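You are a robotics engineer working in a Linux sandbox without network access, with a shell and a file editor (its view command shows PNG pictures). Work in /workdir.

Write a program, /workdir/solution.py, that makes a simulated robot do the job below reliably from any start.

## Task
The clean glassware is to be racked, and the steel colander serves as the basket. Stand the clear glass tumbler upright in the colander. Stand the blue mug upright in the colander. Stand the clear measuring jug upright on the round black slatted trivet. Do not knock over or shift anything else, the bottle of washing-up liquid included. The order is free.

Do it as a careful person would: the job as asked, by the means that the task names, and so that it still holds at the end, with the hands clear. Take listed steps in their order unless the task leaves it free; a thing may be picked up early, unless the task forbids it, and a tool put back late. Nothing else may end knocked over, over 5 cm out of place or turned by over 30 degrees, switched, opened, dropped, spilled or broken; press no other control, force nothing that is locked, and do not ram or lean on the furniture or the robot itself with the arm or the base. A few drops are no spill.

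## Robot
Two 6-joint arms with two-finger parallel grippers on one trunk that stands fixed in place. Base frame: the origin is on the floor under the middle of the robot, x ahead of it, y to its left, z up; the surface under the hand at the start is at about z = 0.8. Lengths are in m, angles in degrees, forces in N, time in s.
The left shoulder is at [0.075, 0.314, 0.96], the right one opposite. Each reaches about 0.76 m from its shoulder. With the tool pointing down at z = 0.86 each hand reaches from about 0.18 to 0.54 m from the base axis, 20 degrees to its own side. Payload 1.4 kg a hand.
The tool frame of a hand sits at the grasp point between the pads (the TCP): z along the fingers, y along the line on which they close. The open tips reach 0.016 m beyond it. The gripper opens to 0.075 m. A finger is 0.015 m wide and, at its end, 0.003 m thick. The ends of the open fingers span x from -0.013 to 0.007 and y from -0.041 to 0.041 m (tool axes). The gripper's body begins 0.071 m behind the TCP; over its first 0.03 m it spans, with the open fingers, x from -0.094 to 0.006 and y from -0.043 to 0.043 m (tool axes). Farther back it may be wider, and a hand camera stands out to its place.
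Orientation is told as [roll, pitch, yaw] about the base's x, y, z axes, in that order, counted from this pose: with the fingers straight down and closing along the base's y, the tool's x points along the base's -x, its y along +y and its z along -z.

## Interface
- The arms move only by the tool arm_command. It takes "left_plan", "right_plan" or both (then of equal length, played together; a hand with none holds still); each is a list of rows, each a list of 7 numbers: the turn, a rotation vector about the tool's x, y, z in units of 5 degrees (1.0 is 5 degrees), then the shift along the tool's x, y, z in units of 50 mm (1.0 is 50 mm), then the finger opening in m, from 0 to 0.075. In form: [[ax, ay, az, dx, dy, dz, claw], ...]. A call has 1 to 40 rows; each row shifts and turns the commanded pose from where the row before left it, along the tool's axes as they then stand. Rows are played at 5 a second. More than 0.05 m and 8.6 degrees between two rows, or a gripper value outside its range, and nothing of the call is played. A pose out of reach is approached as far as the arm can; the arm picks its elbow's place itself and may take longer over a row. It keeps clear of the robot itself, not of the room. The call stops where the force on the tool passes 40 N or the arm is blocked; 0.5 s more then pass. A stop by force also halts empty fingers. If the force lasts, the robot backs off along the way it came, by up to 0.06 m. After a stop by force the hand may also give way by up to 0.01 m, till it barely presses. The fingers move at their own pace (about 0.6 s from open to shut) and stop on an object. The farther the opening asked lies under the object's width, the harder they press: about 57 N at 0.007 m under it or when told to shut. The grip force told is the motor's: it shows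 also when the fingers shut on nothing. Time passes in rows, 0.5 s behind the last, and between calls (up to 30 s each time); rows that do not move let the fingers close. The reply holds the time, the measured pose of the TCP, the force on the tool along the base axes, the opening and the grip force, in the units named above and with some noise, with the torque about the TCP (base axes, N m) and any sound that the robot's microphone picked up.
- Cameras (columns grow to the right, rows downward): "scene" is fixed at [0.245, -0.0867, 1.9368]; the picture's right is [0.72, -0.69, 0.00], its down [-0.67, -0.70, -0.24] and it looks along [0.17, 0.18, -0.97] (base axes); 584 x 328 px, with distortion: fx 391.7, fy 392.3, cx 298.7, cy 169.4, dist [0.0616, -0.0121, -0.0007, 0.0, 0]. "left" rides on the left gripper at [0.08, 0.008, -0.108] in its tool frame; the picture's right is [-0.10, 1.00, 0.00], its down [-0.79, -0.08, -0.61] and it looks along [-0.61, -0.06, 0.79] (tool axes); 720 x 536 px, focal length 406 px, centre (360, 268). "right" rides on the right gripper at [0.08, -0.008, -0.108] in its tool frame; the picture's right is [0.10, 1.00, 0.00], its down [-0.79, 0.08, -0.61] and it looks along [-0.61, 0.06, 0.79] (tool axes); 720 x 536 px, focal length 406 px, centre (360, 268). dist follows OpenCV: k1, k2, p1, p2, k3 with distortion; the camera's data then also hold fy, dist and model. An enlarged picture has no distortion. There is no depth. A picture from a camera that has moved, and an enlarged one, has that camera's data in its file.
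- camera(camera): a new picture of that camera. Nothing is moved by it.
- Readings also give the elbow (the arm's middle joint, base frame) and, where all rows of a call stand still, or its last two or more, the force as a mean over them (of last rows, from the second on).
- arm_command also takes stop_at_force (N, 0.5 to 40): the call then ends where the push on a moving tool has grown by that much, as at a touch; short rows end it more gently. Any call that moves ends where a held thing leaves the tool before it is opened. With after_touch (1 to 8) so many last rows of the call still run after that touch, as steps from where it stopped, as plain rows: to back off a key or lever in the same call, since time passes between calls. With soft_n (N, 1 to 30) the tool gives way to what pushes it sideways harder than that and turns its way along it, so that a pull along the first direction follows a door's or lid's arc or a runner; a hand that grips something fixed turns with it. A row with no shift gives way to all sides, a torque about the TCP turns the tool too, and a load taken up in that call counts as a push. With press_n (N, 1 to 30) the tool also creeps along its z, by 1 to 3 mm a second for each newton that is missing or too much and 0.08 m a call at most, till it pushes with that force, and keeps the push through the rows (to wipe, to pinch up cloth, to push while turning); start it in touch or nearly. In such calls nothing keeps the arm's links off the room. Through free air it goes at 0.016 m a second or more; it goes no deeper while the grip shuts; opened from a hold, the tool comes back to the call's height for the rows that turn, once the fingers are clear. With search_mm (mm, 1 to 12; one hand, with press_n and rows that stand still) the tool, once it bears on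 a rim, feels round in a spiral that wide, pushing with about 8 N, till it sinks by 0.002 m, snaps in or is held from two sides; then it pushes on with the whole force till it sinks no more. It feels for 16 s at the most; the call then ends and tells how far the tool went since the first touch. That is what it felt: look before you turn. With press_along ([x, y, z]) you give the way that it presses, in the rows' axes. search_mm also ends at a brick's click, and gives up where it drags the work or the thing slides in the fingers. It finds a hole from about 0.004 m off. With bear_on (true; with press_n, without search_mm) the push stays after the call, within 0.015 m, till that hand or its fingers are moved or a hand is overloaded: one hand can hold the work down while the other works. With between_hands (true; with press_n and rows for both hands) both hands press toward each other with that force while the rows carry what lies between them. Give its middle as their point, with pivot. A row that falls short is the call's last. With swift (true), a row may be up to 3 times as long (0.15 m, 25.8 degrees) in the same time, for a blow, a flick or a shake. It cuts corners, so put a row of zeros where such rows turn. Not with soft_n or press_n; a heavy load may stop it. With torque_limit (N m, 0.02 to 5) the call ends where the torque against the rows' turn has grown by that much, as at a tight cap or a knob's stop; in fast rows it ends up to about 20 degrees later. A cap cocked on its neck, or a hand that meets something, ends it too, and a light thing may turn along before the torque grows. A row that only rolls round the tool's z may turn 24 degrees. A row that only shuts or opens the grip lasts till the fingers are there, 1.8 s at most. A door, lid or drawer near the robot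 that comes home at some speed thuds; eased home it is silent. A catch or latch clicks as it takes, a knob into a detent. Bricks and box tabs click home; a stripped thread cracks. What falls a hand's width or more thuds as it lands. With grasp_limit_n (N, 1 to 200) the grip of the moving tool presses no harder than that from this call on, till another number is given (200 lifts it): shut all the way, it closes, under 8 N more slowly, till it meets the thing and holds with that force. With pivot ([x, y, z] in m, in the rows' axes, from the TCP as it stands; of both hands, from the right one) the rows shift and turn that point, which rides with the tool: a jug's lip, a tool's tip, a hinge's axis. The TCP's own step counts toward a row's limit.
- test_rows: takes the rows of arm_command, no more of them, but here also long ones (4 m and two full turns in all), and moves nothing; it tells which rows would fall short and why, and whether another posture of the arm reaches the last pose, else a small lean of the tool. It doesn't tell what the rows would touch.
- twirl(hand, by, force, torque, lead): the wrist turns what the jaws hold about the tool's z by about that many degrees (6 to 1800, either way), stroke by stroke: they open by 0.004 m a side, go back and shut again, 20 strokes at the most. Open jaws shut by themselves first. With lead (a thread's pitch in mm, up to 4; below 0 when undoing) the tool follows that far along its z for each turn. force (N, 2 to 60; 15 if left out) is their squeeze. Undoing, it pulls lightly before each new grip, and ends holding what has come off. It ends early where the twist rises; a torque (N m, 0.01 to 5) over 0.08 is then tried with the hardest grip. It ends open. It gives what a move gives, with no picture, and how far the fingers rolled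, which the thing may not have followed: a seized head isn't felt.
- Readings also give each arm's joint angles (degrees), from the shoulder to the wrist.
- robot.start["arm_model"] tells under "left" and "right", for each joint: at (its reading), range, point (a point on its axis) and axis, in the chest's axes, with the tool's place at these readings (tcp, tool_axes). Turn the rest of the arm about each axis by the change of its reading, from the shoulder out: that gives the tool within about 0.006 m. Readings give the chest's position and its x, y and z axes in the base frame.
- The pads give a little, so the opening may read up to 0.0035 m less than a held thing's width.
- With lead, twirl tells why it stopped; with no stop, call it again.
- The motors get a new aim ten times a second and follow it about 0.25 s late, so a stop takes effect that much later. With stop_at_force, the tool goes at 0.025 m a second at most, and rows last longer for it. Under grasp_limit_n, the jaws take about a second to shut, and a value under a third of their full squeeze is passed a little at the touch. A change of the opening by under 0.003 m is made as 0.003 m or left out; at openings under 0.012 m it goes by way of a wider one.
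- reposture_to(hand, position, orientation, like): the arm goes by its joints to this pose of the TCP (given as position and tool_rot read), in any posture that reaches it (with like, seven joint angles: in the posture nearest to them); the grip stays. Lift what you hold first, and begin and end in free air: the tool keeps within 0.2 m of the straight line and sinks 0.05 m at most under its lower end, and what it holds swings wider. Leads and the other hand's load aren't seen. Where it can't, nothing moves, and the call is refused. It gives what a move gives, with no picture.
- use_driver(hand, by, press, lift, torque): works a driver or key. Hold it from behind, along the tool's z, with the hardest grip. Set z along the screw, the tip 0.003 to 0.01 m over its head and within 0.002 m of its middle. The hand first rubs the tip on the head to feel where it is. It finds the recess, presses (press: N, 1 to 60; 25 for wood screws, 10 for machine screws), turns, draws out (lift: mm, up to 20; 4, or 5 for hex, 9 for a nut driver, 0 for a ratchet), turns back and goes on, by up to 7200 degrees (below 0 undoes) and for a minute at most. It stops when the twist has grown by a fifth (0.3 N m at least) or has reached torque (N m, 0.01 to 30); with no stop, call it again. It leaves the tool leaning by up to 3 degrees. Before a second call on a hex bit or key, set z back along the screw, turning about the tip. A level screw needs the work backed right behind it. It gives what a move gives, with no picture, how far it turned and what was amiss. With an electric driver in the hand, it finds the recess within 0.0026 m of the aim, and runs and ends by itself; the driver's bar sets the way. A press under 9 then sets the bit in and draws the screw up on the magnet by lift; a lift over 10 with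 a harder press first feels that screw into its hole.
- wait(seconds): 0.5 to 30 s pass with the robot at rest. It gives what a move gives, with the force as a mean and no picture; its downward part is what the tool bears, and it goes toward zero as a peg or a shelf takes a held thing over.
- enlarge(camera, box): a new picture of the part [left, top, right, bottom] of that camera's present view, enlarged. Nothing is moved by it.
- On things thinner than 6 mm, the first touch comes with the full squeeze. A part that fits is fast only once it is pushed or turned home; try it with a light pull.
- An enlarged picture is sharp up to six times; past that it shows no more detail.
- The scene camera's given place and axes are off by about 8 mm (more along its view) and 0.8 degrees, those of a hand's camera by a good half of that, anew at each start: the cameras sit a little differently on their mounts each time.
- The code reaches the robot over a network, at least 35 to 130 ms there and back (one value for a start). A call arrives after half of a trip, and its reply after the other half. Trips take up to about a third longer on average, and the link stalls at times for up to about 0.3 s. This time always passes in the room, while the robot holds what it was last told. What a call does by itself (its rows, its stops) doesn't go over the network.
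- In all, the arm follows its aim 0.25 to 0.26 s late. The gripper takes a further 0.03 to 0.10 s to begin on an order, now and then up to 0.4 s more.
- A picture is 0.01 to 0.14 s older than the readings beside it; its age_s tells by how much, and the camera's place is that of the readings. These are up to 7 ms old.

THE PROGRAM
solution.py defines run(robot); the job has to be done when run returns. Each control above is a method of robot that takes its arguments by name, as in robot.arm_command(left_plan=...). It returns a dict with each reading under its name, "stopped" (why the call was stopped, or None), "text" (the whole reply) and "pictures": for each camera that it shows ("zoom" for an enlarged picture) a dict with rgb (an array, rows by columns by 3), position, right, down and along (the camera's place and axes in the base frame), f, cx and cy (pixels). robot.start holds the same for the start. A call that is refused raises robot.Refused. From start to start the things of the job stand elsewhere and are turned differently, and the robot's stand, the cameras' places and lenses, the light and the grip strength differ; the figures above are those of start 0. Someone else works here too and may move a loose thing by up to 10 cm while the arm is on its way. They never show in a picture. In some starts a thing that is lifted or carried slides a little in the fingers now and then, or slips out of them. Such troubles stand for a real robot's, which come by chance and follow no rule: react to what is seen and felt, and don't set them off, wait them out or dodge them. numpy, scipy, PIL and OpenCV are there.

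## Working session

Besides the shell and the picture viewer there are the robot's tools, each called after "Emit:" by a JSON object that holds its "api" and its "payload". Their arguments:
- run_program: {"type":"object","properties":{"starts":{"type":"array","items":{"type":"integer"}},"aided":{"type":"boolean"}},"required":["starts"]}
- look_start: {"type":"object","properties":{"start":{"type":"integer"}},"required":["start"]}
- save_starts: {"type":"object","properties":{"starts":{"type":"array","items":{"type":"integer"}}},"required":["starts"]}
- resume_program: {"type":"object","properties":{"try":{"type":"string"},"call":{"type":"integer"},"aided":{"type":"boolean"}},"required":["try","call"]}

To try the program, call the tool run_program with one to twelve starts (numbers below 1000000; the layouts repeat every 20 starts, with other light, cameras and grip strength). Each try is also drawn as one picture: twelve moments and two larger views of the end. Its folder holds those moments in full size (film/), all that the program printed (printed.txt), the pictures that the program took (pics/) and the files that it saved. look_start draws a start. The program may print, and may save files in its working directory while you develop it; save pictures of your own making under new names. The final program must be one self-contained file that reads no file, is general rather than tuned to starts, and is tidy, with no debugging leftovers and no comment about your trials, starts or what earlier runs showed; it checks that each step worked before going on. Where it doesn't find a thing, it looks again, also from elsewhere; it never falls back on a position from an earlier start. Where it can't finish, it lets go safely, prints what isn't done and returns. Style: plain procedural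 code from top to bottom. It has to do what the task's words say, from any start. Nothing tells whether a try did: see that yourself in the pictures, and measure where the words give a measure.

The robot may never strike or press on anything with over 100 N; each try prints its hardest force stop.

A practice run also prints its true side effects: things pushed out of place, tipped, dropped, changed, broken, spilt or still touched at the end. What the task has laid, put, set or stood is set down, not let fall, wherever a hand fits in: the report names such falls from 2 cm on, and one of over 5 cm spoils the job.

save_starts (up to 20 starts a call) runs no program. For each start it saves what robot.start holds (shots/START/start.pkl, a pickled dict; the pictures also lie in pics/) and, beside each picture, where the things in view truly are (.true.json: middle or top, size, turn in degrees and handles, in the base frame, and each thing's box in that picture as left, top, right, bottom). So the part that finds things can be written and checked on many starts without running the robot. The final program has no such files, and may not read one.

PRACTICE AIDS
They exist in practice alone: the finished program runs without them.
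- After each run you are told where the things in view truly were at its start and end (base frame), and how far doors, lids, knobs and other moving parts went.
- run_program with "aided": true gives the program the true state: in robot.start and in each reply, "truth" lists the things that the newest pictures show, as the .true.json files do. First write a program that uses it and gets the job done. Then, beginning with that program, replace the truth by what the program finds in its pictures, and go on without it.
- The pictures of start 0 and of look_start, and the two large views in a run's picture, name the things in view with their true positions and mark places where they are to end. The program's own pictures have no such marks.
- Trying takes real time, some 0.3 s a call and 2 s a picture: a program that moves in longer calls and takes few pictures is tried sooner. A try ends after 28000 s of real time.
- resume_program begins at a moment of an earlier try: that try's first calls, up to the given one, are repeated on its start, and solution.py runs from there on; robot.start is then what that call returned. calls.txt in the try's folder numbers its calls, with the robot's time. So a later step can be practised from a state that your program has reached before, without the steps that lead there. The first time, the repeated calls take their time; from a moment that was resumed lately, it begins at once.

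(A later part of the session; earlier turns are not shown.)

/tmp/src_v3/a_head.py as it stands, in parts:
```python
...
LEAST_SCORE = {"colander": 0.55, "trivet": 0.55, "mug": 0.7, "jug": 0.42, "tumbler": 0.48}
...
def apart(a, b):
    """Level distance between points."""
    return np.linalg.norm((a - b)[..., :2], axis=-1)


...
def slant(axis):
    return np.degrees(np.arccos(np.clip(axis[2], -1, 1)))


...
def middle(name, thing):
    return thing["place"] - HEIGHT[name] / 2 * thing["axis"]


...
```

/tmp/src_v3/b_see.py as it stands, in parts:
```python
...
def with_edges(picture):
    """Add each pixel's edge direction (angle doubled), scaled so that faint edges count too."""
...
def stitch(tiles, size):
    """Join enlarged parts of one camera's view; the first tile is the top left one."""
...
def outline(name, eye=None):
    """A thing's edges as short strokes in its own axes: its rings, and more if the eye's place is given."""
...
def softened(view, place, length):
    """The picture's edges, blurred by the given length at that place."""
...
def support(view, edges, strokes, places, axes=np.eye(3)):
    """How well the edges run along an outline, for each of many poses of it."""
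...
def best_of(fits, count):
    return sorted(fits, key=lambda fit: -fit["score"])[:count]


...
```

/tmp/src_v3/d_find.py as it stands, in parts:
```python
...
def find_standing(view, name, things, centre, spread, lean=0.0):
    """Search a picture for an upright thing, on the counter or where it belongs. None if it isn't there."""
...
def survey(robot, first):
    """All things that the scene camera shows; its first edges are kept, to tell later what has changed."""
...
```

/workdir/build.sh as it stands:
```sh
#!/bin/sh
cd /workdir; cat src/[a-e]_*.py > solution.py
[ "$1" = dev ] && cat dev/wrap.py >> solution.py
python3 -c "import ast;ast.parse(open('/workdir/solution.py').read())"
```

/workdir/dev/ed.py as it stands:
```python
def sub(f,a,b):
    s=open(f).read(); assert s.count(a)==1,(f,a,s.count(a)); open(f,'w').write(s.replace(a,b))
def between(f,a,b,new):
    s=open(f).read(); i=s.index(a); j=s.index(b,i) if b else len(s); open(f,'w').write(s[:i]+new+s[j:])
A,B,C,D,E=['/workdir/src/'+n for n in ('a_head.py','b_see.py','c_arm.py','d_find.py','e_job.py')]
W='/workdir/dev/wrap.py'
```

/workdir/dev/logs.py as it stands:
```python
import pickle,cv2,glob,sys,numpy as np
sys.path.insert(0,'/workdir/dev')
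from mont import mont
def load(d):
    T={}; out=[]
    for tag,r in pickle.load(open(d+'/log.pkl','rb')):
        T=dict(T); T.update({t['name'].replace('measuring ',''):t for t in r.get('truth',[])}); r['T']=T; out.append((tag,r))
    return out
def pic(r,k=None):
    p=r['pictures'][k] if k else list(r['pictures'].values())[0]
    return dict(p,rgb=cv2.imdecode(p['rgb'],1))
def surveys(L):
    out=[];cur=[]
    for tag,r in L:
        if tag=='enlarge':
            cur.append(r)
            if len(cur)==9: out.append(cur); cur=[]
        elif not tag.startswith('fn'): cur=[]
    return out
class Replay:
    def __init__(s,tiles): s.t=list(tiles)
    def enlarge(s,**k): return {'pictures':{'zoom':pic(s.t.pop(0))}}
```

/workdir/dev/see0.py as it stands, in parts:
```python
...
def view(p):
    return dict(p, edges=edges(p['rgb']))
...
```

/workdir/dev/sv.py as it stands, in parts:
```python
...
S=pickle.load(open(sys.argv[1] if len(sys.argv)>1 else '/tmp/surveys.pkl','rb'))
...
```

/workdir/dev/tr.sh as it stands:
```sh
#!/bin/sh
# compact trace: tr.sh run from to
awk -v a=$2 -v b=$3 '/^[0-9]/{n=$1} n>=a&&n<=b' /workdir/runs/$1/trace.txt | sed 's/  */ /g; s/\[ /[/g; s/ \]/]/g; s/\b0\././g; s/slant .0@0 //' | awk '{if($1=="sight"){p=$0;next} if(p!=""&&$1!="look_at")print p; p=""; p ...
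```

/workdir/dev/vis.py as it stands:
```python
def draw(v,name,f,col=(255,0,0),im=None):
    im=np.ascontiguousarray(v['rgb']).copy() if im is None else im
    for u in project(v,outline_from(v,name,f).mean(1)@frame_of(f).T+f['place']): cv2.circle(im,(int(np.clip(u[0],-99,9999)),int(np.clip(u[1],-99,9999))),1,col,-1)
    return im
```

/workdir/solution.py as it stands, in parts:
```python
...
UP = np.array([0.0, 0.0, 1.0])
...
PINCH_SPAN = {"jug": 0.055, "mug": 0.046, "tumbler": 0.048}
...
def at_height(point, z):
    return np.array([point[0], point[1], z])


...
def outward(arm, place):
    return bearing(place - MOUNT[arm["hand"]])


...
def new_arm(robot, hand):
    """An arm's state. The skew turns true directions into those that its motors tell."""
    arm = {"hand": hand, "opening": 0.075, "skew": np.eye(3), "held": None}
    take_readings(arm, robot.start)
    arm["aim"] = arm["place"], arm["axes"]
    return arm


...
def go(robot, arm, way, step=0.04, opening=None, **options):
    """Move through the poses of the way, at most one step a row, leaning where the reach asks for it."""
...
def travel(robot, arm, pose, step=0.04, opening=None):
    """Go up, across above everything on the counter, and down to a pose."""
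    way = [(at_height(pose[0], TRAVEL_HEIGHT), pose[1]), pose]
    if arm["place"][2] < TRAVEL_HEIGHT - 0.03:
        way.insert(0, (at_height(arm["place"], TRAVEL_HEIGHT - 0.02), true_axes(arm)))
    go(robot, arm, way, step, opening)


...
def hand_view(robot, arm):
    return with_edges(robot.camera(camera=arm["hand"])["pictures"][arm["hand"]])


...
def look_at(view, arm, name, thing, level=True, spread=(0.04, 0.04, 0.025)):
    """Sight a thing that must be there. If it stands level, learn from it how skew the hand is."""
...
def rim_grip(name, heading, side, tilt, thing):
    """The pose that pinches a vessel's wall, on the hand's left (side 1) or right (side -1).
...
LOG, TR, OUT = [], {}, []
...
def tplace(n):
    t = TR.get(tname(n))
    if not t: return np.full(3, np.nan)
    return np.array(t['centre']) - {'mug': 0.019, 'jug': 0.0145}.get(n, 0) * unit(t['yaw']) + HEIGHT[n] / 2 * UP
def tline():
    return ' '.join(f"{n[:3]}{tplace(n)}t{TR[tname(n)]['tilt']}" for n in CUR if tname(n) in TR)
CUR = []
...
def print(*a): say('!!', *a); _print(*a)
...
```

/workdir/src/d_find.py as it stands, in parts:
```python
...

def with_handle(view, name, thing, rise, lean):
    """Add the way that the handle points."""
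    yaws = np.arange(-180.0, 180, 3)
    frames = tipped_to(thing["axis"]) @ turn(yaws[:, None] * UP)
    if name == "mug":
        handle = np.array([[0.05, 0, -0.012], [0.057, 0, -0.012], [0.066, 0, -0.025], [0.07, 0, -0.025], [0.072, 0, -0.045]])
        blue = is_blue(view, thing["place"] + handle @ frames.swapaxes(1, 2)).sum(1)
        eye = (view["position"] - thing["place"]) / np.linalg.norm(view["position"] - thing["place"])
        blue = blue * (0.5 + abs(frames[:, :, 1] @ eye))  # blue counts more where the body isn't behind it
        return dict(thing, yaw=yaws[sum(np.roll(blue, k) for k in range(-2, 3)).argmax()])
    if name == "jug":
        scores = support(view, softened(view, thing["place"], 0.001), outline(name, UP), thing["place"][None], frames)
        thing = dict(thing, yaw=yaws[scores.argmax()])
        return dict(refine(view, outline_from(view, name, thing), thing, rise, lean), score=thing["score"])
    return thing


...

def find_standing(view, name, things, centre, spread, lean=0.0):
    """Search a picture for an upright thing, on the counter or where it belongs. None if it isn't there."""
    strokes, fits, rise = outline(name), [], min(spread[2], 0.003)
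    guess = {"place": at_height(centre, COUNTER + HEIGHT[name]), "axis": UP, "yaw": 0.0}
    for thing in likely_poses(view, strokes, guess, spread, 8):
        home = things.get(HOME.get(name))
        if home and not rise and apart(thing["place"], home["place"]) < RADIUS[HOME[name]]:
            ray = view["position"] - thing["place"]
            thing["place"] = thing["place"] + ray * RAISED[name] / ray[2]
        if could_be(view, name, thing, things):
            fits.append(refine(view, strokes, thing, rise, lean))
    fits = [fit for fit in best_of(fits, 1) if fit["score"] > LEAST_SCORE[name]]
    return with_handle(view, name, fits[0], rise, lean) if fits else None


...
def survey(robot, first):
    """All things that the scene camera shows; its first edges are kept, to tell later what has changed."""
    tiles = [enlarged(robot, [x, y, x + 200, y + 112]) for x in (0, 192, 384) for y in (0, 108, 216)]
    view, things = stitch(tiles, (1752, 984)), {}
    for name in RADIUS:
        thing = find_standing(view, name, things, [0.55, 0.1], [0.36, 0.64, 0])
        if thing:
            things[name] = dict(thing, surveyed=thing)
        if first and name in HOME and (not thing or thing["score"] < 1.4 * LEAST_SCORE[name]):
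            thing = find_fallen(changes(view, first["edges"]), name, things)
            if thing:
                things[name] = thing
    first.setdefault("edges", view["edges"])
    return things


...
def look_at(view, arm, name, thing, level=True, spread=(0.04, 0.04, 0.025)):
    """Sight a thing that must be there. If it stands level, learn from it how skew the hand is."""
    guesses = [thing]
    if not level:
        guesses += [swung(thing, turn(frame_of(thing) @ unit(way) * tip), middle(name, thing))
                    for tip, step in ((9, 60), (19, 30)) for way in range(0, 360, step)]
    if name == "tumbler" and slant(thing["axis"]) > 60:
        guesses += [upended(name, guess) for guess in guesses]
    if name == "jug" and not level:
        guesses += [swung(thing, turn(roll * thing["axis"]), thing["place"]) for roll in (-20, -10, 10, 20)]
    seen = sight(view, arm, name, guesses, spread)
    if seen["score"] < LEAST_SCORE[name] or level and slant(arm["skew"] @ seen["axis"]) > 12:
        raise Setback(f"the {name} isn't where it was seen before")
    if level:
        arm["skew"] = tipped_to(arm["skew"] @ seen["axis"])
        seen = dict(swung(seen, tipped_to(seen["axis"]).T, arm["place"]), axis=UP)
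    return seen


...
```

```bash
cd /workdir; cat > dev/x5.py <<'E'

def _run(robot):
    arm = new_arm(robot, 'left'); arm['opening'] = 0.04; CUR[:] = ['tumbler']; name = 'tumbler'
    def st(t): print(t, arm['place'], tline(), 'rel', np.round((tplace(name) - arm['place']) * 1000), arm['width'])
    go(robot, arm, [], opening=0.035)
    for k in range(7):
        inside = k < 5
        PINCH_SPAN[name] = 0.032 if inside else 0.048
        thing = dict(place=tplace(name) + [0.001, -0.002, 0], axis=UP, yaw=0)
        if TR[name]['tilt'] > 20: break
        place, axes = rim_grip(name, 2, 0 if inside else 1, 22, thing)
        try:
            go(robot, arm, [(at_height(arm['place'], 0.95), axes), (place + 0.07 * UP, axes), (place, axes)], 0.02, opening=0.03)
            go(robot, arm, [], opening=0.075 if inside else 0.0, grasp_limit_n=200 if inside else 14)
            go(robot, arm, [(at_height(place, 1.09), axes), (at_height(place, 1.09) - [0.03, 0.1, 0], axes), (at_height(place, 1.09), axes), (place + 0.02 * UP, axes)], 0.025); st(f'inside {inside} carried')
            go(robot, arm, [(place - 0.003 * UP, axes)], 0.01)
            go(robot, arm, [], opening=0.03)
        except Setback as e:
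            st(f'inside {inside} ' + str(e)[:50])
    TR.clear()
E
./build.sh dev; cat dev/x5.py >> solution.py
```

```text
(no output)
```

Emit:
{"api": "resume_program", "payload": {"try": "018_start108", "call": 166, "aided": true}}

```text
start 108: the program ran to its end; ended at 353 s after 36 calls; force stops 0; side effects: jug tipped; jug was dropped, not set down; picture: runs/023_start108/film.png
truly, at the start (base frame, m): tumbler middle [0.562, 0.305, 0.846], turned -68.0 degrees; colander middle [0.5, 0.05, 0.862], turned -90.0 degrees; mug middle [0.409, 0.312, 0.847], turned 81.0 degrees; measuring jug middle [0.457, -0.27, 0.872], turned -44.0 degrees; trivet middle [0.72, -0.08, 0.809], turned -90.0 degrees; washing-up liquid middle [0.772, 0.073, 0.912], turned 163.0 degrees; cup of peas middle [0.63, -0.24, 0.838], turned -90.0 degrees; top counter unit drawer middle [0.56, 0.605, 0.684], slid to 0.0 (shut 0.0, open 0.475); right burner knob middle [0.639, 0.432, 0.851], turned to 0.0 degrees (shut 0.0, open 160.0); cup of sweetcorn middle [0.755, -0.285, 0.838], turned -90.0 degrees; second counter unit drawer middle [0.56, 0.605, 0.562], slid to 0.0 (shut 0.0, open 0.475); left burner knob middle [0.639, 0.8, 0.851], turned to 0.0 degrees (shut 0.0, open 160.0)
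truly, at the end (base frame, m): tumbler middle [0.521, 0.286, 0.846], turned -75.0 degrees; colander middle [0.5, 0.05, 0.862], turned -90.0 degrees; mug middle [0.508, 0.031, 0.869], turned 16.0 degrees; measuring jug middle [0.206, -0.59, 0.048], turned -14.0 degrees; trivet middle [0.72, -0.08, 0.809], turned -90.0 degrees; washing-up liquid middle [0.772, 0.073, 0.912], turned 163.0 degrees; right burner knob middle [0.639, 0.432, 0.851], turned to 0.0 degrees (shut 0.0, open 160.0); wooden spatula middle [0.81, 0.2, 0.806], turned -2.0 degrees; pan support middle [0.872, 0.422, 0.91], turned -54.0 degrees; burner cap middle [0.865, 0.432, 0.908], turned -90.0 degrees; gas stove middle [0.836, 0.61, 0.855], turned -90.0 degrees
truly, parts that move: top counter unit drawer slides from 0 (shut) to 475 (open) mm: 0 at the start, 0 to 0 on the way, 0 at the end; right burner knob turns from 0 (shut) to 160 (open) degrees: 0 at the start, 0 to 0 on the way, 0 at the end; second counter unit drawer slides from 0 (shut) to 475 (open) mm: 0 at the start, 0 to 0 on the way, 0 at the end; left burner knob turns from 0 (shut) to 160 (open) degrees: 0 at the start, 0 to 0 on the way, 0 at the end
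inside True carried [0.546 0.3   0.894] tum[0.547 0.3   0.903]t2 rel [1. 0. 9.] 0.0543
inside True carried [0.535 0.298 0.896] tum[0.538 0.297 0.903]t2 rel [ 3. -1.  7.] 0.0533
inside True carried [0.533 0.295 0.896] tum[0.534 0.295 0.902]t3 rel [1. 0. 6.] 0.0557
inside True carried [0.527 0.293 0.893] tum[0.528 0.293 0.899]t3 rel [1. 0. 6.] 0.0559
inside True carried [0.518 0.291 0.896] tum[0.52  0.291 0.903]t3 rel [2. 0. 7.] 0.0546
inside False carried [0.512 0.325 0.877] tum[0.515 0.29  0.897]t3 rel [  3. -35.  20.] 0.0055
inside False carried [0.507 0.323 0.875] tum[0.511 0.287 0.894]t3 rel [  4. -36.  19.] 0.0053
```

```bash
cd /workdir; cat > dev/x6.py <<'E'

def _run(robot):
    arm = new_arm(robot, 'left')
    def st(t): return f"{t} {np.round((tplace(name) - arm['place']) * 1000)[2]:.0f} t{TR[name]['tilt']} w{arm['width']*1000:.0f}"
    for name in ('tumbler', 'mug', 'tumbler', 'mug'):
        CUR[:] = [name]; PINCH_SPAN[name] = 0.032
        thing = dict(place=tplace(name), axis=UP, yaw=TR[name]['yaw'])
        if TR[name]['tilt'] > 20: continue
        try:
            place, axes = rim_grip(name, outward(arm, thing['place']), 0, 22, thing)
            travel(robot, arm, (place + 0.07 * UP, axes), opening=0.02)
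            thing = look_at(hand_view(robot, arm), arm, name, dict(thing, place=tplace(name)))
            place, axes = rim_grip(name, outward(arm, thing['place']), 0, 22, thing)
            go(robot, arm, [(place + 0.06 * UP, axes), (place, axes)], 0.02)
            go(robot, arm, [], opening=0.075); a = st(name)
            go(robot, arm, [(at_height(place, 1.08), axes), (at_height(place, 1.08) - [0.03, 0.1, 0], axes), (at_height(place, 1.08), axes), (place + 0.025 * UP, axes)], 0.025); print(a, st('carried'))
            go(robot, arm, [(place - 0.003 * UP, axes)], 0.01)
            go(robot, arm, [], opening=0.02)
        except Setback as e:
            print(st(str(e)[:50]))
    TR.clear()
E
./build.sh dev; cat dev/x6.py >> solution.py
```

```text
(no output)
```

Emit:
{"api": "run_program", "payload": {"starts": [108,76,78,81,93], "aided": true}}

```text
start 108: the program ran to its end; ended at 88 s after 28 calls; force stops 0; side effects: none; picture: runs/024_start108/film.png
truly, at the start (base frame, m): tumbler middle [0.562, 0.305, 0.846], turned -68.0 degrees; colander middle [0.5, 0.05, 0.862], turned -90.0 degrees; mug middle [0.409, 0.312, 0.847], turned 81.0 degrees; measuring jug middle [0.457, -0.27, 0.872], turned -44.0 degrees; trivet middle [0.72, -0.08, 0.809], turned -90.0 degrees; washing-up liquid middle [0.772, 0.073, 0.912], turned 163.0 degrees; cup of peas middle [0.63, -0.24, 0.838], turned -90.0 degrees; top counter unit drawer middle [0.56, 0.605, 0.684], slid to 0.0 (shut 0.0, open 0.475); right burner knob middle [0.639, 0.432, 0.851], turned to 0.0 degrees (shut 0.0, open 160.0); cup of sweetcorn middle [0.755, -0.285, 0.838], turned -90.0 degrees; second counter unit drawer middle [0.56, 0.605, 0.562], slid to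 0.0 (shut 0.0, open 0.475); left burner knob middle [0.639, 0.8, 0.851], turned to 0.0 degrees (shut 0.0, open 160.0)
truly, at the end (base frame, m): tumbler middle [0.556, 0.305, 0.846], turned -67.0 degrees; colander middle [0.5, 0.05, 0.862], turned -90.0 degrees; mug middle [0.388, 0.307, 0.847], turned 81.0 degrees; measuring jug middle [0.457, -0.27, 0.872], turned -44.0 degrees; trivet middle [0.72, -0.08, 0.809], turned -90.0 degrees; washing-up liquid middle [0.772, 0.073, 0.912], turned 163.0 degrees; right burner knob middle [0.639, 0.432, 0.851], turned to 0.0 degrees (shut 0.0, open 160.0); cup of peas middle [0.63, -0.24, 0.838], turned -90.0 degrees; cup of sweetcorn middle [0.755, -0.285, 0.838], turned -90.0 degrees; wooden spatula middle [0.81, 0.2, 0.806], turned -2.0 degrees
truly, parts that move: top counter unit drawer slides from 0 (shut) to 475 (open) mm: 0 at the start, 0 to 0 on the way, 0 at the end; right burner knob turns from 0 (shut) to 160 (open) degrees: 0 at the start, 0 to 0 on the way, 0 at the end; second counter unit drawer slides from 0 (shut) to 475 (open) mm: 0 at the start, 0 to 0 on the way, 0 at the end; left burner knob turns from 0 (shut) to 160 (open) degrees: 0 at the start, 0 to 0 on the way, 0 at the end
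tumbler 9 t0 w51 carried 8 t3 w51
mug 5 t0 w52 carried 5 t3 w52
tumbler 10 t0 w51 carried 8 t2 w51
mug 8 t0 w52 carried 7 t1 w52

start 76: the program ran to its end; ended at 85 s after 28 calls; force stops 0; side effects: none; picture: runs/024_start76/film.png
truly, at the start (base frame, m): tumbler middle [0.508, 0.263, 0.846], turned -101.0 degrees; colander middle [0.5, 0.05, 0.862], turned -90.0 degrees; mug middle [0.471, 0.403, 0.847], turned 65.0 degrees; measuring jug middle [0.389, -0.217, 0.872], turned 137.0 degrees; trivet middle [0.739, -0.074, 0.809], turned -177.0 degrees; washing-up liquid middle [0.791, 0.082, 0.912], turned 26.0 degrees; cup of peas middle [0.63, -0.24, 0.838], turned -90.0 degrees; cup of sweetcorn middle [0.755, -0.285, 0.838], turned -90.0 degrees; right burner knob middle [0.639, 0.432, 0.851], turned to 0.0 degrees (shut 0.0, open 160.0); wooden spatula middle [0.81, 0.2, 0.806], turned -2.0 degrees
truly, at the end (base frame, m): tumbler middle [0.491, 0.259, 0.846], turned -100.0 degrees; colander middle [0.5, 0.05, 0.862], turned -90.0 degrees; mug middle [0.559, 0.417, 0.847], turned 63.0 degrees; measuring jug middle [0.389, -0.217, 0.872], turned 137.0 degrees; trivet middle [0.739, -0.074, 0.809], turned -177.0 degrees; washing-up liquid middle [0.791, 0.082, 0.912], turned 26.0 degrees; right burner knob middle [0.639, 0.432, 0.851], turned to 0.0 degrees (shut 0.0, open 160.0); cup of peas middle [0.63, -0.24, 0.838], turned -90.0 degrees; cup of sweetcorn middle [0.755, -0.285, 0.838], turned -90.0 degrees; pan support middle [0.872, 0.422, 0.91], turned -54.0 degrees; burner cap middle [0.865, 0.432, 0.908], turned -90.0 degrees; wooden spatula middle [0.81, 0.2, 0.806], turned -2.0 degrees; gas stove middle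 [0.836, 0.61, 0.855], turned -90.0 degrees; skimmer middle [0.835, 0.713, 1.042], turned -121.0 degrees
truly, parts that move: right burner knob turns from 0 (shut) to 160 (open) degrees: 0 at the start, 0 to 0 on the way, 0 at the end
tumbler 9 t2 w51 carried 8 t3 w52
mug 6 t0 w75 carried -22 t0 w75
tumbler 9 t2 w50 carried 8 t4 w51
mug 9 t3 w53 carried 6 t4 w53

start 78: the program ran to its end; ended at 90 s after 28 calls; force stops 0; side effects: none; picture: runs/024_start78/film.png
truly, at the start (base frame, m): tumbler middle [0.528, 0.341, 0.846], turned 117.0 degrees; colander middle [0.486, -0.033, 0.862], turned 179.0 degrees; mug middle [0.495, 0.177, 0.847], turned 89.0 degrees; measuring jug middle [0.458, -0.284, 0.872], turned -29.0 degrees; trivet middle [0.753, -0.105, 0.809], turned 0.0 degrees; washing-up liquid middle [0.732, 0.037, 0.912], turned -23.0 degrees; cup of peas middle [0.68, -0.29, 0.838], turned -90.0 degrees; top counter unit drawer middle [0.61, 0.555, 0.684], slid to 0.0 (shut 0.0, open 0.475); right burner knob middle [0.689, 0.382, 0.851], turned to 0.0 degrees (shut 0.0, open 160.0); second counter unit drawer middle [0.61, 0.555, 0.562], slid to 0.0 (shut 0.0, open 0.475); cup of sweetcorn middle [0.805, -0.335, 0.838], turned -90.0 degrees
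truly, at the end (base frame, m): tumbler middle [0.51, 0.346, 0.846], turned 117.0 degrees; colander middle [0.486, -0.033, 0.862], turned 179.0 degrees; mug middle [0.471, 0.186, 0.847], turned 89.0 degrees; measuring jug middle [0.458, -0.284, 0.872], turned -29.0 degrees; trivet middle [0.753, -0.105, 0.809], turned 0.0 degrees; washing-up liquid middle [0.732, 0.037, 0.912], turned -23.0 degrees; right burner knob middle [0.689, 0.382, 0.851], turned to 0.0 degrees (shut 0.0, open 160.0); cup of peas middle [0.68, -0.29, 0.838], turned -90.0 degrees; wooden spatula middle [0.86, 0.15, 0.806], turned -2.0 degrees; cup of sweetcorn middle [0.805, -0.335, 0.838], turned -90.0 degrees
truly, parts that move: top counter unit drawer slides from 0 (shut) to 475 (open) mm: 0 at the start, 0 to 0 on the way, 0 at the end; right burner knob turns from 0 (shut) to 160 (open) degrees: 0 at the start, 0 to 0 on the way, 0 at the end; second counter unit drawer slides from 0 (shut) to 475 (open) mm: 0 at the start, 0 to 0 on the way, 0 at the end
tumbler 1 t1 w53 carried 0 t3 w53
mug -1 t1 w48 carried -2 t3 w49
tumbler 4 t2 w50 carried 4 t3 w50
mug 2 t2 w46 carried 1 t3 w47

start 81: the program ran to its end; ended at 66 s after 23 calls; force stops 0; side effects: none; picture: runs/024_start81/film.png
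truly, at the start (base frame, m): tumbler middle [0.425, 0.37, 0.846], turned 112.0 degrees; colander middle [0.404, 0.14, 0.862], turned -2.0 degrees; mug middle [0.3, 0.445, 0.847], turned 107.0 degrees; measuring jug middle [0.392, -0.195, 0.872], turned -58.0 degrees; trivet middle [0.684, -0.025, 0.809], turned 1.0 degrees; washing-up liquid middle [0.728, 0.157, 0.912], turned -178.0 degrees; cup of peas middle [0.58, -0.19, 0.838], turned -90.0 degrees; cup of sweetcorn middle [0.705, -0.235, 0.838], turned -90.0 degrees; top counter unit drawer middle [0.51, 0.655, 0.684], slid to 0.0 (shut 0.0, open 0.475); right burner knob middle [0.589, 0.482, 0.851], turned to 0.0 degrees (shut 0.0, open 160.0); left burner knob middle [0.589, 0.85, 0.851], turned to 0.0 degrees (shut 0.0, open 160.0); second counter unit drawer middle [0.51, 0.655, 0.562], slid to 0.0 (shut 0.0, open 0.475); pot lid middle [0.915, -0.18, 0.824], turned -90.0 degrees
truly, at the end (base frame, m): tumbler middle [0.365, 0.315, 0.846], turned 108.0 degrees; colander middle [0.404, 0.14, 0.862], turned -2.0 degrees; mug middle [0.279, 0.434, 0.847], turned 108.0 degrees; measuring jug middle [0.392, -0.195, 0.872], turned -58.0 degrees; trivet middle [0.684, -0.025, 0.809], turned 1.0 degrees; washing-up liquid middle [0.728, 0.157, 0.912], turned -178.0 degrees; cup of peas middle [0.58, -0.19, 0.838], turned -90.0 degrees; cup of sweetcorn middle [0.705, -0.235, 0.838], turned -90.0 degrees; right burner knob middle [0.589, 0.482, 0.851], turned to 0.0 degrees (shut 0.0, open 160.0); top counter unit drawer middle [0.51, 0.655, 0.684], slid to 0.0 (shut 0.0, open 0.475); pot lid middle [0.915, -0.18, 0.824], turned -90.0 degrees
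truly, parts that move: top counter unit drawer slides from 0 (shut) to 475 (open) mm: 0 at the start, 0 to 0 on the way, 0 at the end; right burner knob turns from 0 (shut) to 160 (open) degrees: 0 at the start, 0 to 0 on the way, 0 at the end; left burner knob turns from 0 (shut) to 160 (open) degrees: 0 at the start, 0 to 0 on the way, 0 at the end; second counter unit drawer slides from 0 (shut) to 475 (open) mm: 0 at the start, 0 to 0 on the way, 0 at the end
the tumbler isn't where it was seen before -58 t0 w20
mug -3 t1 w45 carried -4 t3 w45
tumbler -3 t2 w47 carried -3 t2 w47
mug -5 t0 w47 carried -6 t2 w47

start 93: the program ran to its end; ended at 86 s after 28 calls; force stops 0; side effects: none; picture: runs/024_start93/film.png
truly, at the start (base frame, m): tumbler middle [0.511, 0.413, 0.846], turned -39.0 degrees; colander middle [0.5, 0.1, 0.862], turned -90.0 degrees; mug middle [0.372, 0.421, 0.847], turned 167.0 degrees; measuring jug middle [0.428, -0.178, 0.872], turned 168.0 degrees; trivet middle [0.72, -0.03, 0.809], turned -90.0 degrees; washing-up liquid middle [0.664, 0.115, 0.912], turned 82.0 degrees; cup of peas middle [0.63, -0.19, 0.838], turned -90.0 degrees; top counter unit drawer middle [0.56, 0.655, 0.684], slid to 0.0 (shut 0.0, open 0.475); right burner knob middle [0.639, 0.482, 0.851], turned to 0.0 degrees (shut 0.0, open 160.0); second counter unit drawer middle [0.56, 0.655, 0.562], slid to 0.0 (shut 0.0, open 0.475)
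truly, at the end (base frame, m): tumbler middle [0.506, 0.411, 0.846], turned -39.0 degrees; colander middle [0.5, 0.1, 0.862], turned -90.0 degrees; mug middle [0.349, 0.417, 0.847], turned 167.0 degrees; measuring jug middle [0.428, -0.178, 0.872], turned 168.0 degrees; trivet middle [0.72, -0.03, 0.809], turned -90.0 degrees; washing-up liquid middle [0.664, 0.115, 0.912], turned 82.0 degrees; right burner knob middle [0.639, 0.482, 0.851], turned to 0.0 degrees (shut 0.0, open 160.0); cup of peas middle [0.63, -0.19, 0.838], turned -90.0 degrees
truly, parts that move: top counter unit drawer slides from 0 (shut) to 475 (open) mm: 0 at the start, 0 to 0 on the way, 0 at the end; right burner knob turns from 0 (shut) to 160 (open) degrees: 0 at the start, 0 to 0 on the way, 0 at the end; second counter unit drawer slides from 0 (shut) to 475 (open) mm: 0 at the start, 0 to 0 on the way, 0 at the end
tumbler -0 t1 w53 carried -1 t3 w53
mug 1 t0 w54 carried 0 t2 w54
tumbler -1 t0 w53 carried -3 t2 w54
mug 0 t0 w52 carried 0 t2 w52
```

```bash
cd /workdir; rm dev/x5.py dev/x6.py; ./build.sh dev; dev/tr.sh 014_start76 254 275 220; ls runs/019_start108/film runs/021_start108/pics; python3 - <<'E'
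import cv2,glob,numpy as np
ims=[]
for d in ['019_start108','021_start108','010_start15','014_start76']:
    im=cv2.imread(f'/workdir/runs/{d}/film.png'); ims.append(im[620:980,:640])
cv2.imwrite('/tmp/a.png',np.vstack([np.hstack(ims[:2]),np.hstack(ims[2:])]))
E
```

```text
254 t390 rack_cup l13 [.419 .407 1.014] e [-2 -1 -30] [1 -14 25] F [0 1 0] w .0 mug[.332 .468 .878]t89 stopped in row 10 (left hand): the held thing left the tool; the commanded pose is now the measured one
!! Setback: stopped in row 10 (left hand): the held thing left the tool; the commanded pose is now the measured one
255 t393 park l12 [.155 .553 1.068] e [3 0 -2] [4 -13 69] F [1 2 1] w .0 mug[.332 .468 .878]t89 
 survey col [.499 .057 .925] 1.05 | tri [.735 -.063 .818] 1.46 | mug [.352 .487 .895] .70 y-168 | jug [.629 -.259 .945] .48 y-175 | tum [.505 .274 .892] .94
265 t412 view_from_above l20 [.413 .107 1.025] e [2 1 0] [-4 -16 -28] F [4 -2 3] w .0749 mug[.332 .468 .878]t89 
 look_at colander [.491 .054 .924] err [-9. 4. -1.] yaw 8 s 1.10 skew 3.7@-14
== work mug
267 t417 take_by_rim l17 [.328 .539 .974] e [-1 2 3] [0 -17 -27] F [1 1 2] w .039 mug[.332 .468 .878]t89 
 sight mug [.323 .467 .901] err [-9. -1. 22.] slant 8.2@104 yaw -177 s .53
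!! Setback: the mug isn't where it was seen before
269 t426 park l22 [.154 .556 1.07] e [2 3 0] [4 -15 69] F [2 2 3] w .039 mug[.332 .468 .878]t89 
 survey col [.499 .058 .925] 1.04 | tri [.735 -.063 .818] 1.47 | mug [.365 .46 .838] .81 TIP90@-33 y129 | jug [.628 -.259 .945] .49 y-175 | tum [.505 .274 .892] .94
runs/019_start108/film:
00_0s.png
01_21s.png
02_42s.png
03_53s.png
04_68s.png
05_91s.png
06_107s.png
07_129s.png
08_154s.png
09_180s.png
10_219s.png
11_236s.pngls: cannot access 'runs/021_start108/pics': No such file or directory
```

View /tmp/a.png

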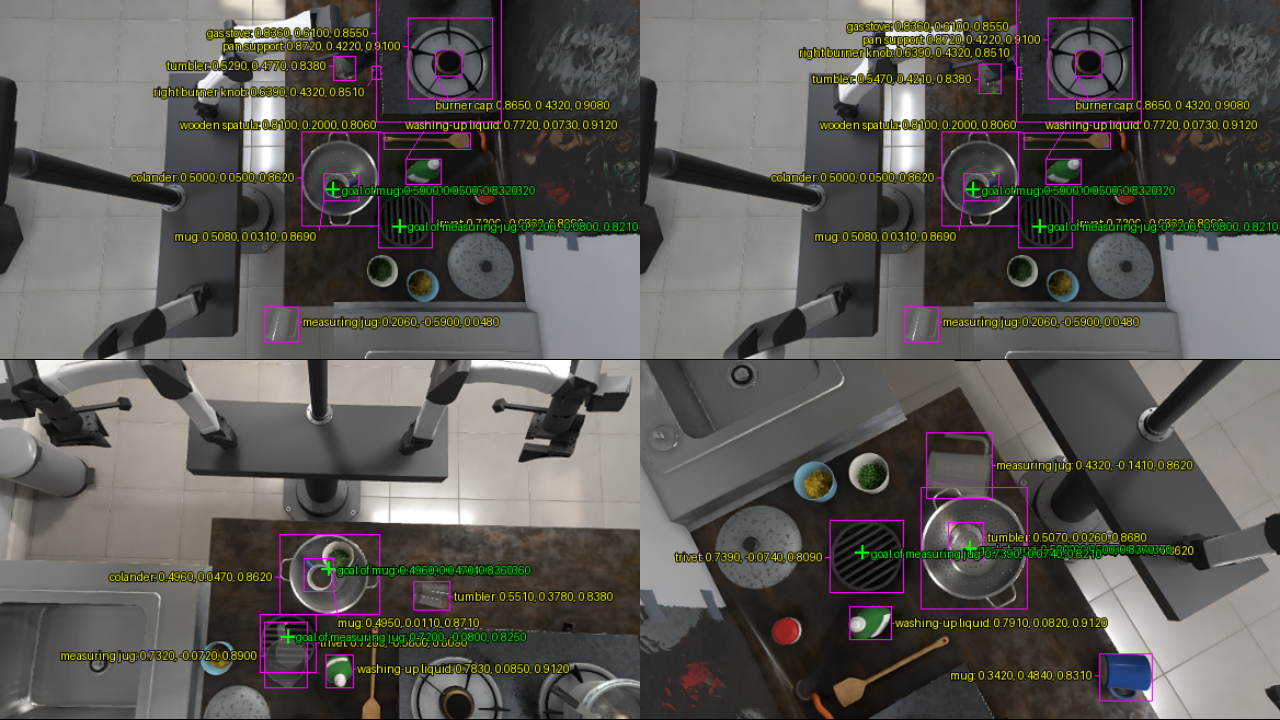

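```bash
cd /workdir; cat dev/sv.py dev/collect.py dev/pre.py
```

```text
import sys,time; sys.path.insert(0,'/workdir/dev')
from logs import *
from multiprocessing import Pool
cv2.setNumThreads(1)
exec(''.join(open('/workdir/src/'+n).read() for n in ('a_head.py','b_see.py','c_arm.py','d_find.py','e_job.py')))
def FIRST(i):
    j=[k for k in range(len(S)) if S[k][0]==S[i][0]][0]
    return {} if j==i else {'edges':stitch([with_edges(pic(t)) for t in S[j][1]],(1752,984))['edges']}
S=pickle.load(open(sys.argv[1] if len(sys.argv)>1 else '/tmp/surveys.pkl','rb'))
def one(i):
    run_,tiles=S[i]; t0=time.process_time()
    th=survey(Replay(tiles),FIRST(i)); T=tiles[-1]['T']; msg=[]; sc={}
    for n in RADIUS:
        t=T.get(n)
        if t is None: msg.append(f'{n} no truth'); continue
        c=np.array(t['centre'])-{'mug':.019,'jug':.0145}.get(n,0)*unit(t['yaw'])
        if n not in th: msg.append(f'{n} MISSING true {c.round(2)} tilt {t["tilt"]}'); continue
        f=th[n]; e=apart(middle(n,f),c); sc[n]=f['score']
        if e>0.045: msg.append(f'{n} FALSE s{f["score"]:.2f} at {f["place"].round(2)} tip {slant(f["axis"]):.0f} true {c.round(2)} tilt {t["tilt"]}')
        elif abs(slant(f['axis'])-t['tilt'])>12: msg.append(f'{n} TILT {slant(f["axis"]):.0f} vs {t["tilt"]} s{f["score"]:.2f}')
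        elif n in('mug','jug') and abs(wrap(f['yaw']-t['yaw']))>15: msg.append(f'{n} yaw {f["yaw"]:.0f} vs {t["yaw"]} home {is_home(n,th)}')
        elif t['tilt']>12: msg.append(f'{n} ok tilt {slant(f["axis"]):.0f}@{bearing(f["axis"]):.0f} vs {t["tilt"]} s{f["score"]:.2f}')
    return i,run_,msg,sc,time.process_time()-t0
with Pool(2) as p: R=p.map(one,list(map(int,sys.argv[2:])) or range(len(S)))
for i,r,m,sc,t in R:
    if m: print(i,r,f'{t:.0f}s',m)
for n in RADIUS: print(n,np.percentile([sc[n] for _,_,_,sc,_ in R if n in sc],[0,5,25,50,100]).round(2))
print('time',np.percentile([r[4] for r in R],[50,100]))
import sys; sys.path.insert(0,'dev')
from logs import *
out=[];sv=[]
for d in sorted(sys.argv[1:]):
    L=load(d); cam=None; now={}
    for i,(t,r) in enumerate(L):
        if 'time_s' in r: now=r['time_s']
        if t=='camera' and 'scene' not in r['pictures']: cam=dict(r,time_s=now)
        if t=='fn sight' and not (out and out[-1]['cam'] is cam and out[-1]['args'][1]==r['args'][1]):
            out.append(dict(run=d[5:].replace('start',''),cam=cam,args=r['args'],out=r['out'],T=cam['T'],held=r['args'][0]['width']<0.025))
    for s in surveys(L): sv.append((d[5:].replace('start',''),s))
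pickle.dump(out,open('/tmp/sights.pkl','wb')); pickle.dump(sv,open('/tmp/surveys.pkl','wb')); print(len(out),len(sv))
import sys,time; sys.path.insert(0,'/workdir/dev')
from logs import *
exec(''.join(open(n).read() for n in sorted(glob.glob('/workdir/src/[a-e]_*.py'))))
exec(open('/workdir/dev/vis.py').read())
np.set_printoptions(precision=3,suppress=True,linewidth=220)
def tmid(T,n): return np.array(T[n]['centre'])-{'mug':.019,'jug':.0145}.get(n,0)*unit(T[n]['yaw'])
import json
def filepic(f):
    j=json.load(open(f[:-4]+'.json')); j={k:(np.array(v) if isinstance(v,list) else v) for k,v in j.items()}
    return dict(j,rgb=cv2.imread(f)[...,::-1].copy())
```

```bash
cd /workdir; ls dev; diff -r src /tmp/src_v3 | head -80; ls runs | tail -8
```

```text
base.py
collect.py
data.py
e1.py
e2.py
e3.py
e4.py
e5.py
e6.py
ed.py
fake.py
holds.py
kin.py
lib.py
logs.py
mont.py
pre.py
see0.py
setdowns.py
sshow.py
sv.py
svshow.py
tr.sh
vis.py
wrap.py
x1.py
x2.py
x3.py
x4.py
diff -r src/c_arm.py /tmp/src_v3/c_arm.py
98c98
<     hand, planned, rows = arm["hand"], dict(arm), []
---
>     planned, rows = dict(arm), []
112c112
<         reply = robot.arm_command(**{hand + "_plan": rows[i:i + 40]}, **options)
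---
>         reply = robot.arm_command(**{arm["hand"] + "_plan": rows[i:i + 40]}, **options)
116,118d115
<             if not reply["stopped"]:  # as after a stop, the next rows are to count from where the hand is
<                 robot.reposture_to(hand=hand, position=reply[hand + "_position"],
<                                    orientation=reply[hand + "_tool_rot"], like=reply[hand + "_joint angles"])
diff -r src/e_job.py /tmp/src_v3/e_job.py
216,223d215
< def off_colander(place, room, things):
<     """A place, moved out to at least that far from the colander's middle."""
<     if "colander" not in things:
<         return place
<     colander = things["colander"]["place"]
<     return place + max(0, room - apart(place, colander)) * unit(bearing(place - colander))
< 
< 
240c232,235
<     pivot = off_colander(lifted + shift, 0.28, others)
---
>     pivot = lifted + shift
>     if "colander" in others:
>         colander = others["colander"]["place"]
>         pivot = pivot + max(0, 0.28 - apart(pivot, colander)) * unit(bearing(pivot - colander))
276,278c271
<     inward = np.clip(apart(racked, jug["place"]) - 0.27, 0, 0.08) * unit(bearing(racked - jug["place"]))
<     inward = off_colander(jug["place"] + inward, 0.25, others) - jug["place"]  # away from the counter's edge
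<     go(robot, arm, [(place + 0.029 * UP, axes), (at_height(place + inward, TRAVEL_HEIGHT - 0.02), axes)], 0.015)
---
>     go(robot, arm, [(at_height(place, TRAVEL_HEIGHT - 0.02), axes)], 0.015)
354c347
<         if seen["score"] > 0.6 and np.linalg.norm(seen["place"] - expected["place"]) < 0.02:
---
>         if seen["score"] > 0.6:
365a359,362
> def nearest_arm(arms, names, things):
>     return min(arms, key=lambda arm: sum(apart(MOUNT[arm["hand"]], things[n]["place"]) for n in names if n in things))
> 
> 
368,370c365
<     between = (spots[name] + things[name]["place"] + things[HOME[name]]["place"]) / 3
<     arm, idle = sorted(arms, key=lambda arm: apart(MOUNT[arm["hand"]], between))
<     park(robot, idle)
---
>     arm = nearest_arm(arms, (name, HOME[name]), things)
021_start108
022_start108
023_start108
024_start108
024_start76
024_start78
024_start81
024_start93
```

```bash
cd /workdir; python3 - <<'E'
exec(open('dev/ed.py').read())
sub(D,'''def with_handle(''','''def is_lookalike(first, name, thing):
    """Whether a match rests on something else, which the first survey showed at that place already."""
    if not first or name in first["things"] and apart(thing["place"], first["things"][name]["place"]) < 0.02:
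        return False
    edges = softened(first, thing["place"], 0.0005)
    return support(first, edges, outline(name), thing["place"][None])[0] > 0.65 * thing["score"]


def with_handle(''')
sub(D,'''def find_standing(view, name, things, centre, spread, lean=0.0):''','''def find_standing(view, name, things, centre, spread, lean=0.0, first=None):''')
sub(D,'''    fits = [fit for fit in best_of(fits, 1) if fit["score"] > LEAST_SCORE[name]]
    return with_handle(view, name, fits[0], rise, lean) if fits else None''','''    fits = [fit for fit in fits if fit["score"] > LEAST_SCORE[name] and not is_lookalike(first, name, fit)]
    return with_handle(view, name, best_of(fits, 1)[0], rise, lean) if fits else None''')
sub(D,'''[0.36, 0.64, 0])''','''[0.36, 0.64, 0], first=first)''')
sub(D,'''    first.setdefault("edges", view["edges"])
''','''    if not first:
        first.update(view, things=dict(things))
''')
sub(D,'''its first edges are kept, to''','''the first survey is kept, to''')
sub(D,'''    if seen["score"] < LEAST_SCORE[name] or level and slant(arm["skew"] @ seen["axis"]) > 12:
''','''    astray = np.linalg.norm(middle(name, seen) - middle(name, thing)) > 0.11
    if seen["score"] < LEAST_SCORE[name] or astray or level and slant(arm["skew"] @ seen["axis"]) > 12:
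''')
sub('dev/sv.py','''    return {} if j==i else {'edges':stitch([with_edges(pic(t)) for t in S[j][1]],(1752,984))['edges']}''','''    if j==i: return {}
    if FC.get('j')!=j: FC.update(j=j,f={}); survey(Replay(S[j][1]),FC['f'])
    return FC['f']
FC={}''')
E
python3 dev/collect.py runs/016_* runs/018_* runs/014_start76 ; time python3 dev/sv.py 2>&1 | cut -c1-220
```

```text
Still running in the background as job /tmp/bash_jobs.1000/dc233c131056 (pid 22834).Traceback (most recent call last):
  File "/workdir/dev/collect.py", line 5, in <module>
    L=load(d); cam=None; now={}
  File "/workdir/dev/logs.py", line 6, in load
    for tag,r in pickle.load(open(d+'/log.pkl','rb')):
                             ~~~~^^^^^^^^^^^^^^^^^^^
FileNotFoundError: [Errno 2] No such file or directory: 'runs/014_start76/log.pkl'
```

```bash
kill -- -$(cat /tmp/bash_jobs.1000/dc233c131056/pid); cd /workdir; df -h . | tail -1; free -m | head -2; python3 dev/collect.py runs/016_* runs/018_* ; ls -la /tmp/*.pkl; time python3 dev/sv.py 2>&1 | cut -c1-220
```

```text
/dev/vda        252G  6.0G   76G   8% /
               total        used        free      shared  buff/cache   available
Mem:            3984         305        3633          13         271        3679
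439 123
-rw-r--r-- 1 agent agent   6405663 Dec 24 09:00 /tmp/c.pkl
-rw-r--r-- 1 agent agent   6080532 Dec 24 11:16 /tmp/jugs.pkl
-rw-r--r-- 1 agent agent 202341811 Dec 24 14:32 /tmp/sights.pkl
-rw-r--r-- 1 agent agent 132433865 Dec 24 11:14 /tmp/sights_old.pkl
-rw-r--r-- 1 agent agent 295005590 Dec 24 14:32 /tmp/surveys.pkl
-rw-r--r-- 1 agent agent 259416364 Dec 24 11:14 /tmp/surveys_old.pkl
3 016_62 24s ['jug TILT 80 vs 40 s0.45', 'tumbler FALSE s0.57 at [ 0.28 -0.42  0.84] tip 80 true [0.47 0.37 0.85] tilt 0']
4 016_62 22s ['jug TILT 80 vs 40 s0.45', 'tumbler FALSE s0.56 at [ 0.27 -0.43  0.84] tip 100 true [0.47 0.37 0.85] tilt 0']
5 016_62 13s ['jug TILT 80 vs 40 s0.45']
6 016_62 12s ['jug TILT 80 vs 40 s0.47']
7 016_62 14s ['jug TILT 80 vs 40 s0.47']
8 016_62 11s ['jug TILT 80 vs 40 s0.49']
9 016_62 10s ['mug TILT 0 vs 13 s1.61', 'jug TILT 80 vs 40 s0.46']
10 016_62 12s ['jug TILT 80 vs 40 s0.45']
11 016_62 12s ['jug TILT 80 vs 40 s0.48']
15 016_65 2s ['mug yaw 39 vs 12.0 home True']
16 016_65 6s ['mug yaw 39 vs 12.0 home True']
17 016_65 3s ['mug yaw 42 vs 15.0 home True']
53 016_89 2s ['mug yaw 177 vs -2.0 home True']
54 016_89 2s ['mug yaw -165 vs 1.0 home True']
88 018_108 13s ['jug MISSING true [ 0.19 -0.59  0.05] tilt 86']
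89 018_108 15s ['jug MISSING true [ 0.19 -0.59  0.05] tilt 86']
90 018_108 15s ['jug MISSING true [ 0.19 -0.59  0.05] tilt 86']
91 018_108 15s ['jug MISSING true [ 0.19 -0.59  0.05] tilt 86']
92 018_108 14s ['jug MISSING true [ 0.19 -0.59  0.05] tilt 86']
93 018_108 12s ['jug MISSING true [ 0.19 -0.59  0.05] tilt 86']
94 018_108 11s ['jug MISSING true [ 0.19 -0.59  0.05] tilt 86']
95 018_108 23s ['jug MISSING true [ 0.19 -0.59  0.05] tilt 86', 'tumbler FALSE s0.59 at [ 0.29 -0.37  0.84] tip 84 true [  8.1  -44.15 -60.  ] tilt 86']
96 018_108 25s ['jug MISSING true [ 0.19 -0.59  0.05] tilt 86', 'tumbler FALSE s0.60 at [ 0.29 -0.37  0.84] tip 84 true [  8.1  -44.15 -60.  ] tilt 86']
97 018_108 23s ['jug MISSING true [ 0.19 -0.59  0.05] tilt 86', 'tumbler FALSE s0.60 at [ 0.29 -0.37  0.84] tip 84 true [  8.1  -44.15 -60.  ] tilt 86']
98 018_108 22s ['jug MISSING true [ 0.19 -0.59  0.05] tilt 86', 'tumbler FALSE s0.58 at [ 0.29 -0.37  0.84] tip 84 true [  8.1  -44.15 -60.  ] tilt 86']
99 018_108 20s ['jug MISSING true [ 0.19 -0.59  0.05] tilt 86', 'tumbler FALSE s0.60 at [ 0.29 -0.37  0.84] tip 83 true [  8.1  -44.15 -60.  ] tilt 86']
100 018_108 22s ['jug MISSING true [ 0.19 -0.59  0.05] tilt 86', 'tumbler FALSE s0.60 at [ 0.29 -0.37  0.84] tip 84 true [  8.1  -44.15 -60.  ] tilt 86']
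101 018_108 23s ['jug MISSING true [ 0.19 -0.59  0.05] tilt 86', 'tumbler FALSE s0.60 at [ 0.29 -0.37  0.84] tip 84 true [  8.1  -44.15 -60.  ] tilt 86']
111 018_114 3s ['mug FALSE s1.49 at [0.51 0.1  0.92] tip 0 true [0.51 0.02 0.87] tilt 2', 'tumbler FALSE s0.94 at [0.52 0.02 0.94] tip 0 true [0.5  0.1  0.89] tilt 3']
118 018_62 14s ['tumbler FALSE s0.46 at [ 0.46 -0.3   0.84] tip 87 true [0.47 0.37 0.85] tilt 0']
119 018_62 12s ['tumbler FALSE s0.53 at [ 0.56 -0.32  0.84] tip 86 true [0.47 0.37 0.85] tilt 0']
colander [0.85 0.87 0.92 1.06 1.45]
trivet [0.79 0.83 0.96 1.14 1.56]
mug [1.17 1.24 1.39 1.41 1.65]
jug [0.45 0.47 0.92 0.97 1.37]
tumbler [0.46 0.6  0.74 0.94 1.18]
time [ 2.85072271 25.27857632]
real	6m11.834s
user	11m24.026s
sys	0m39.213s
```

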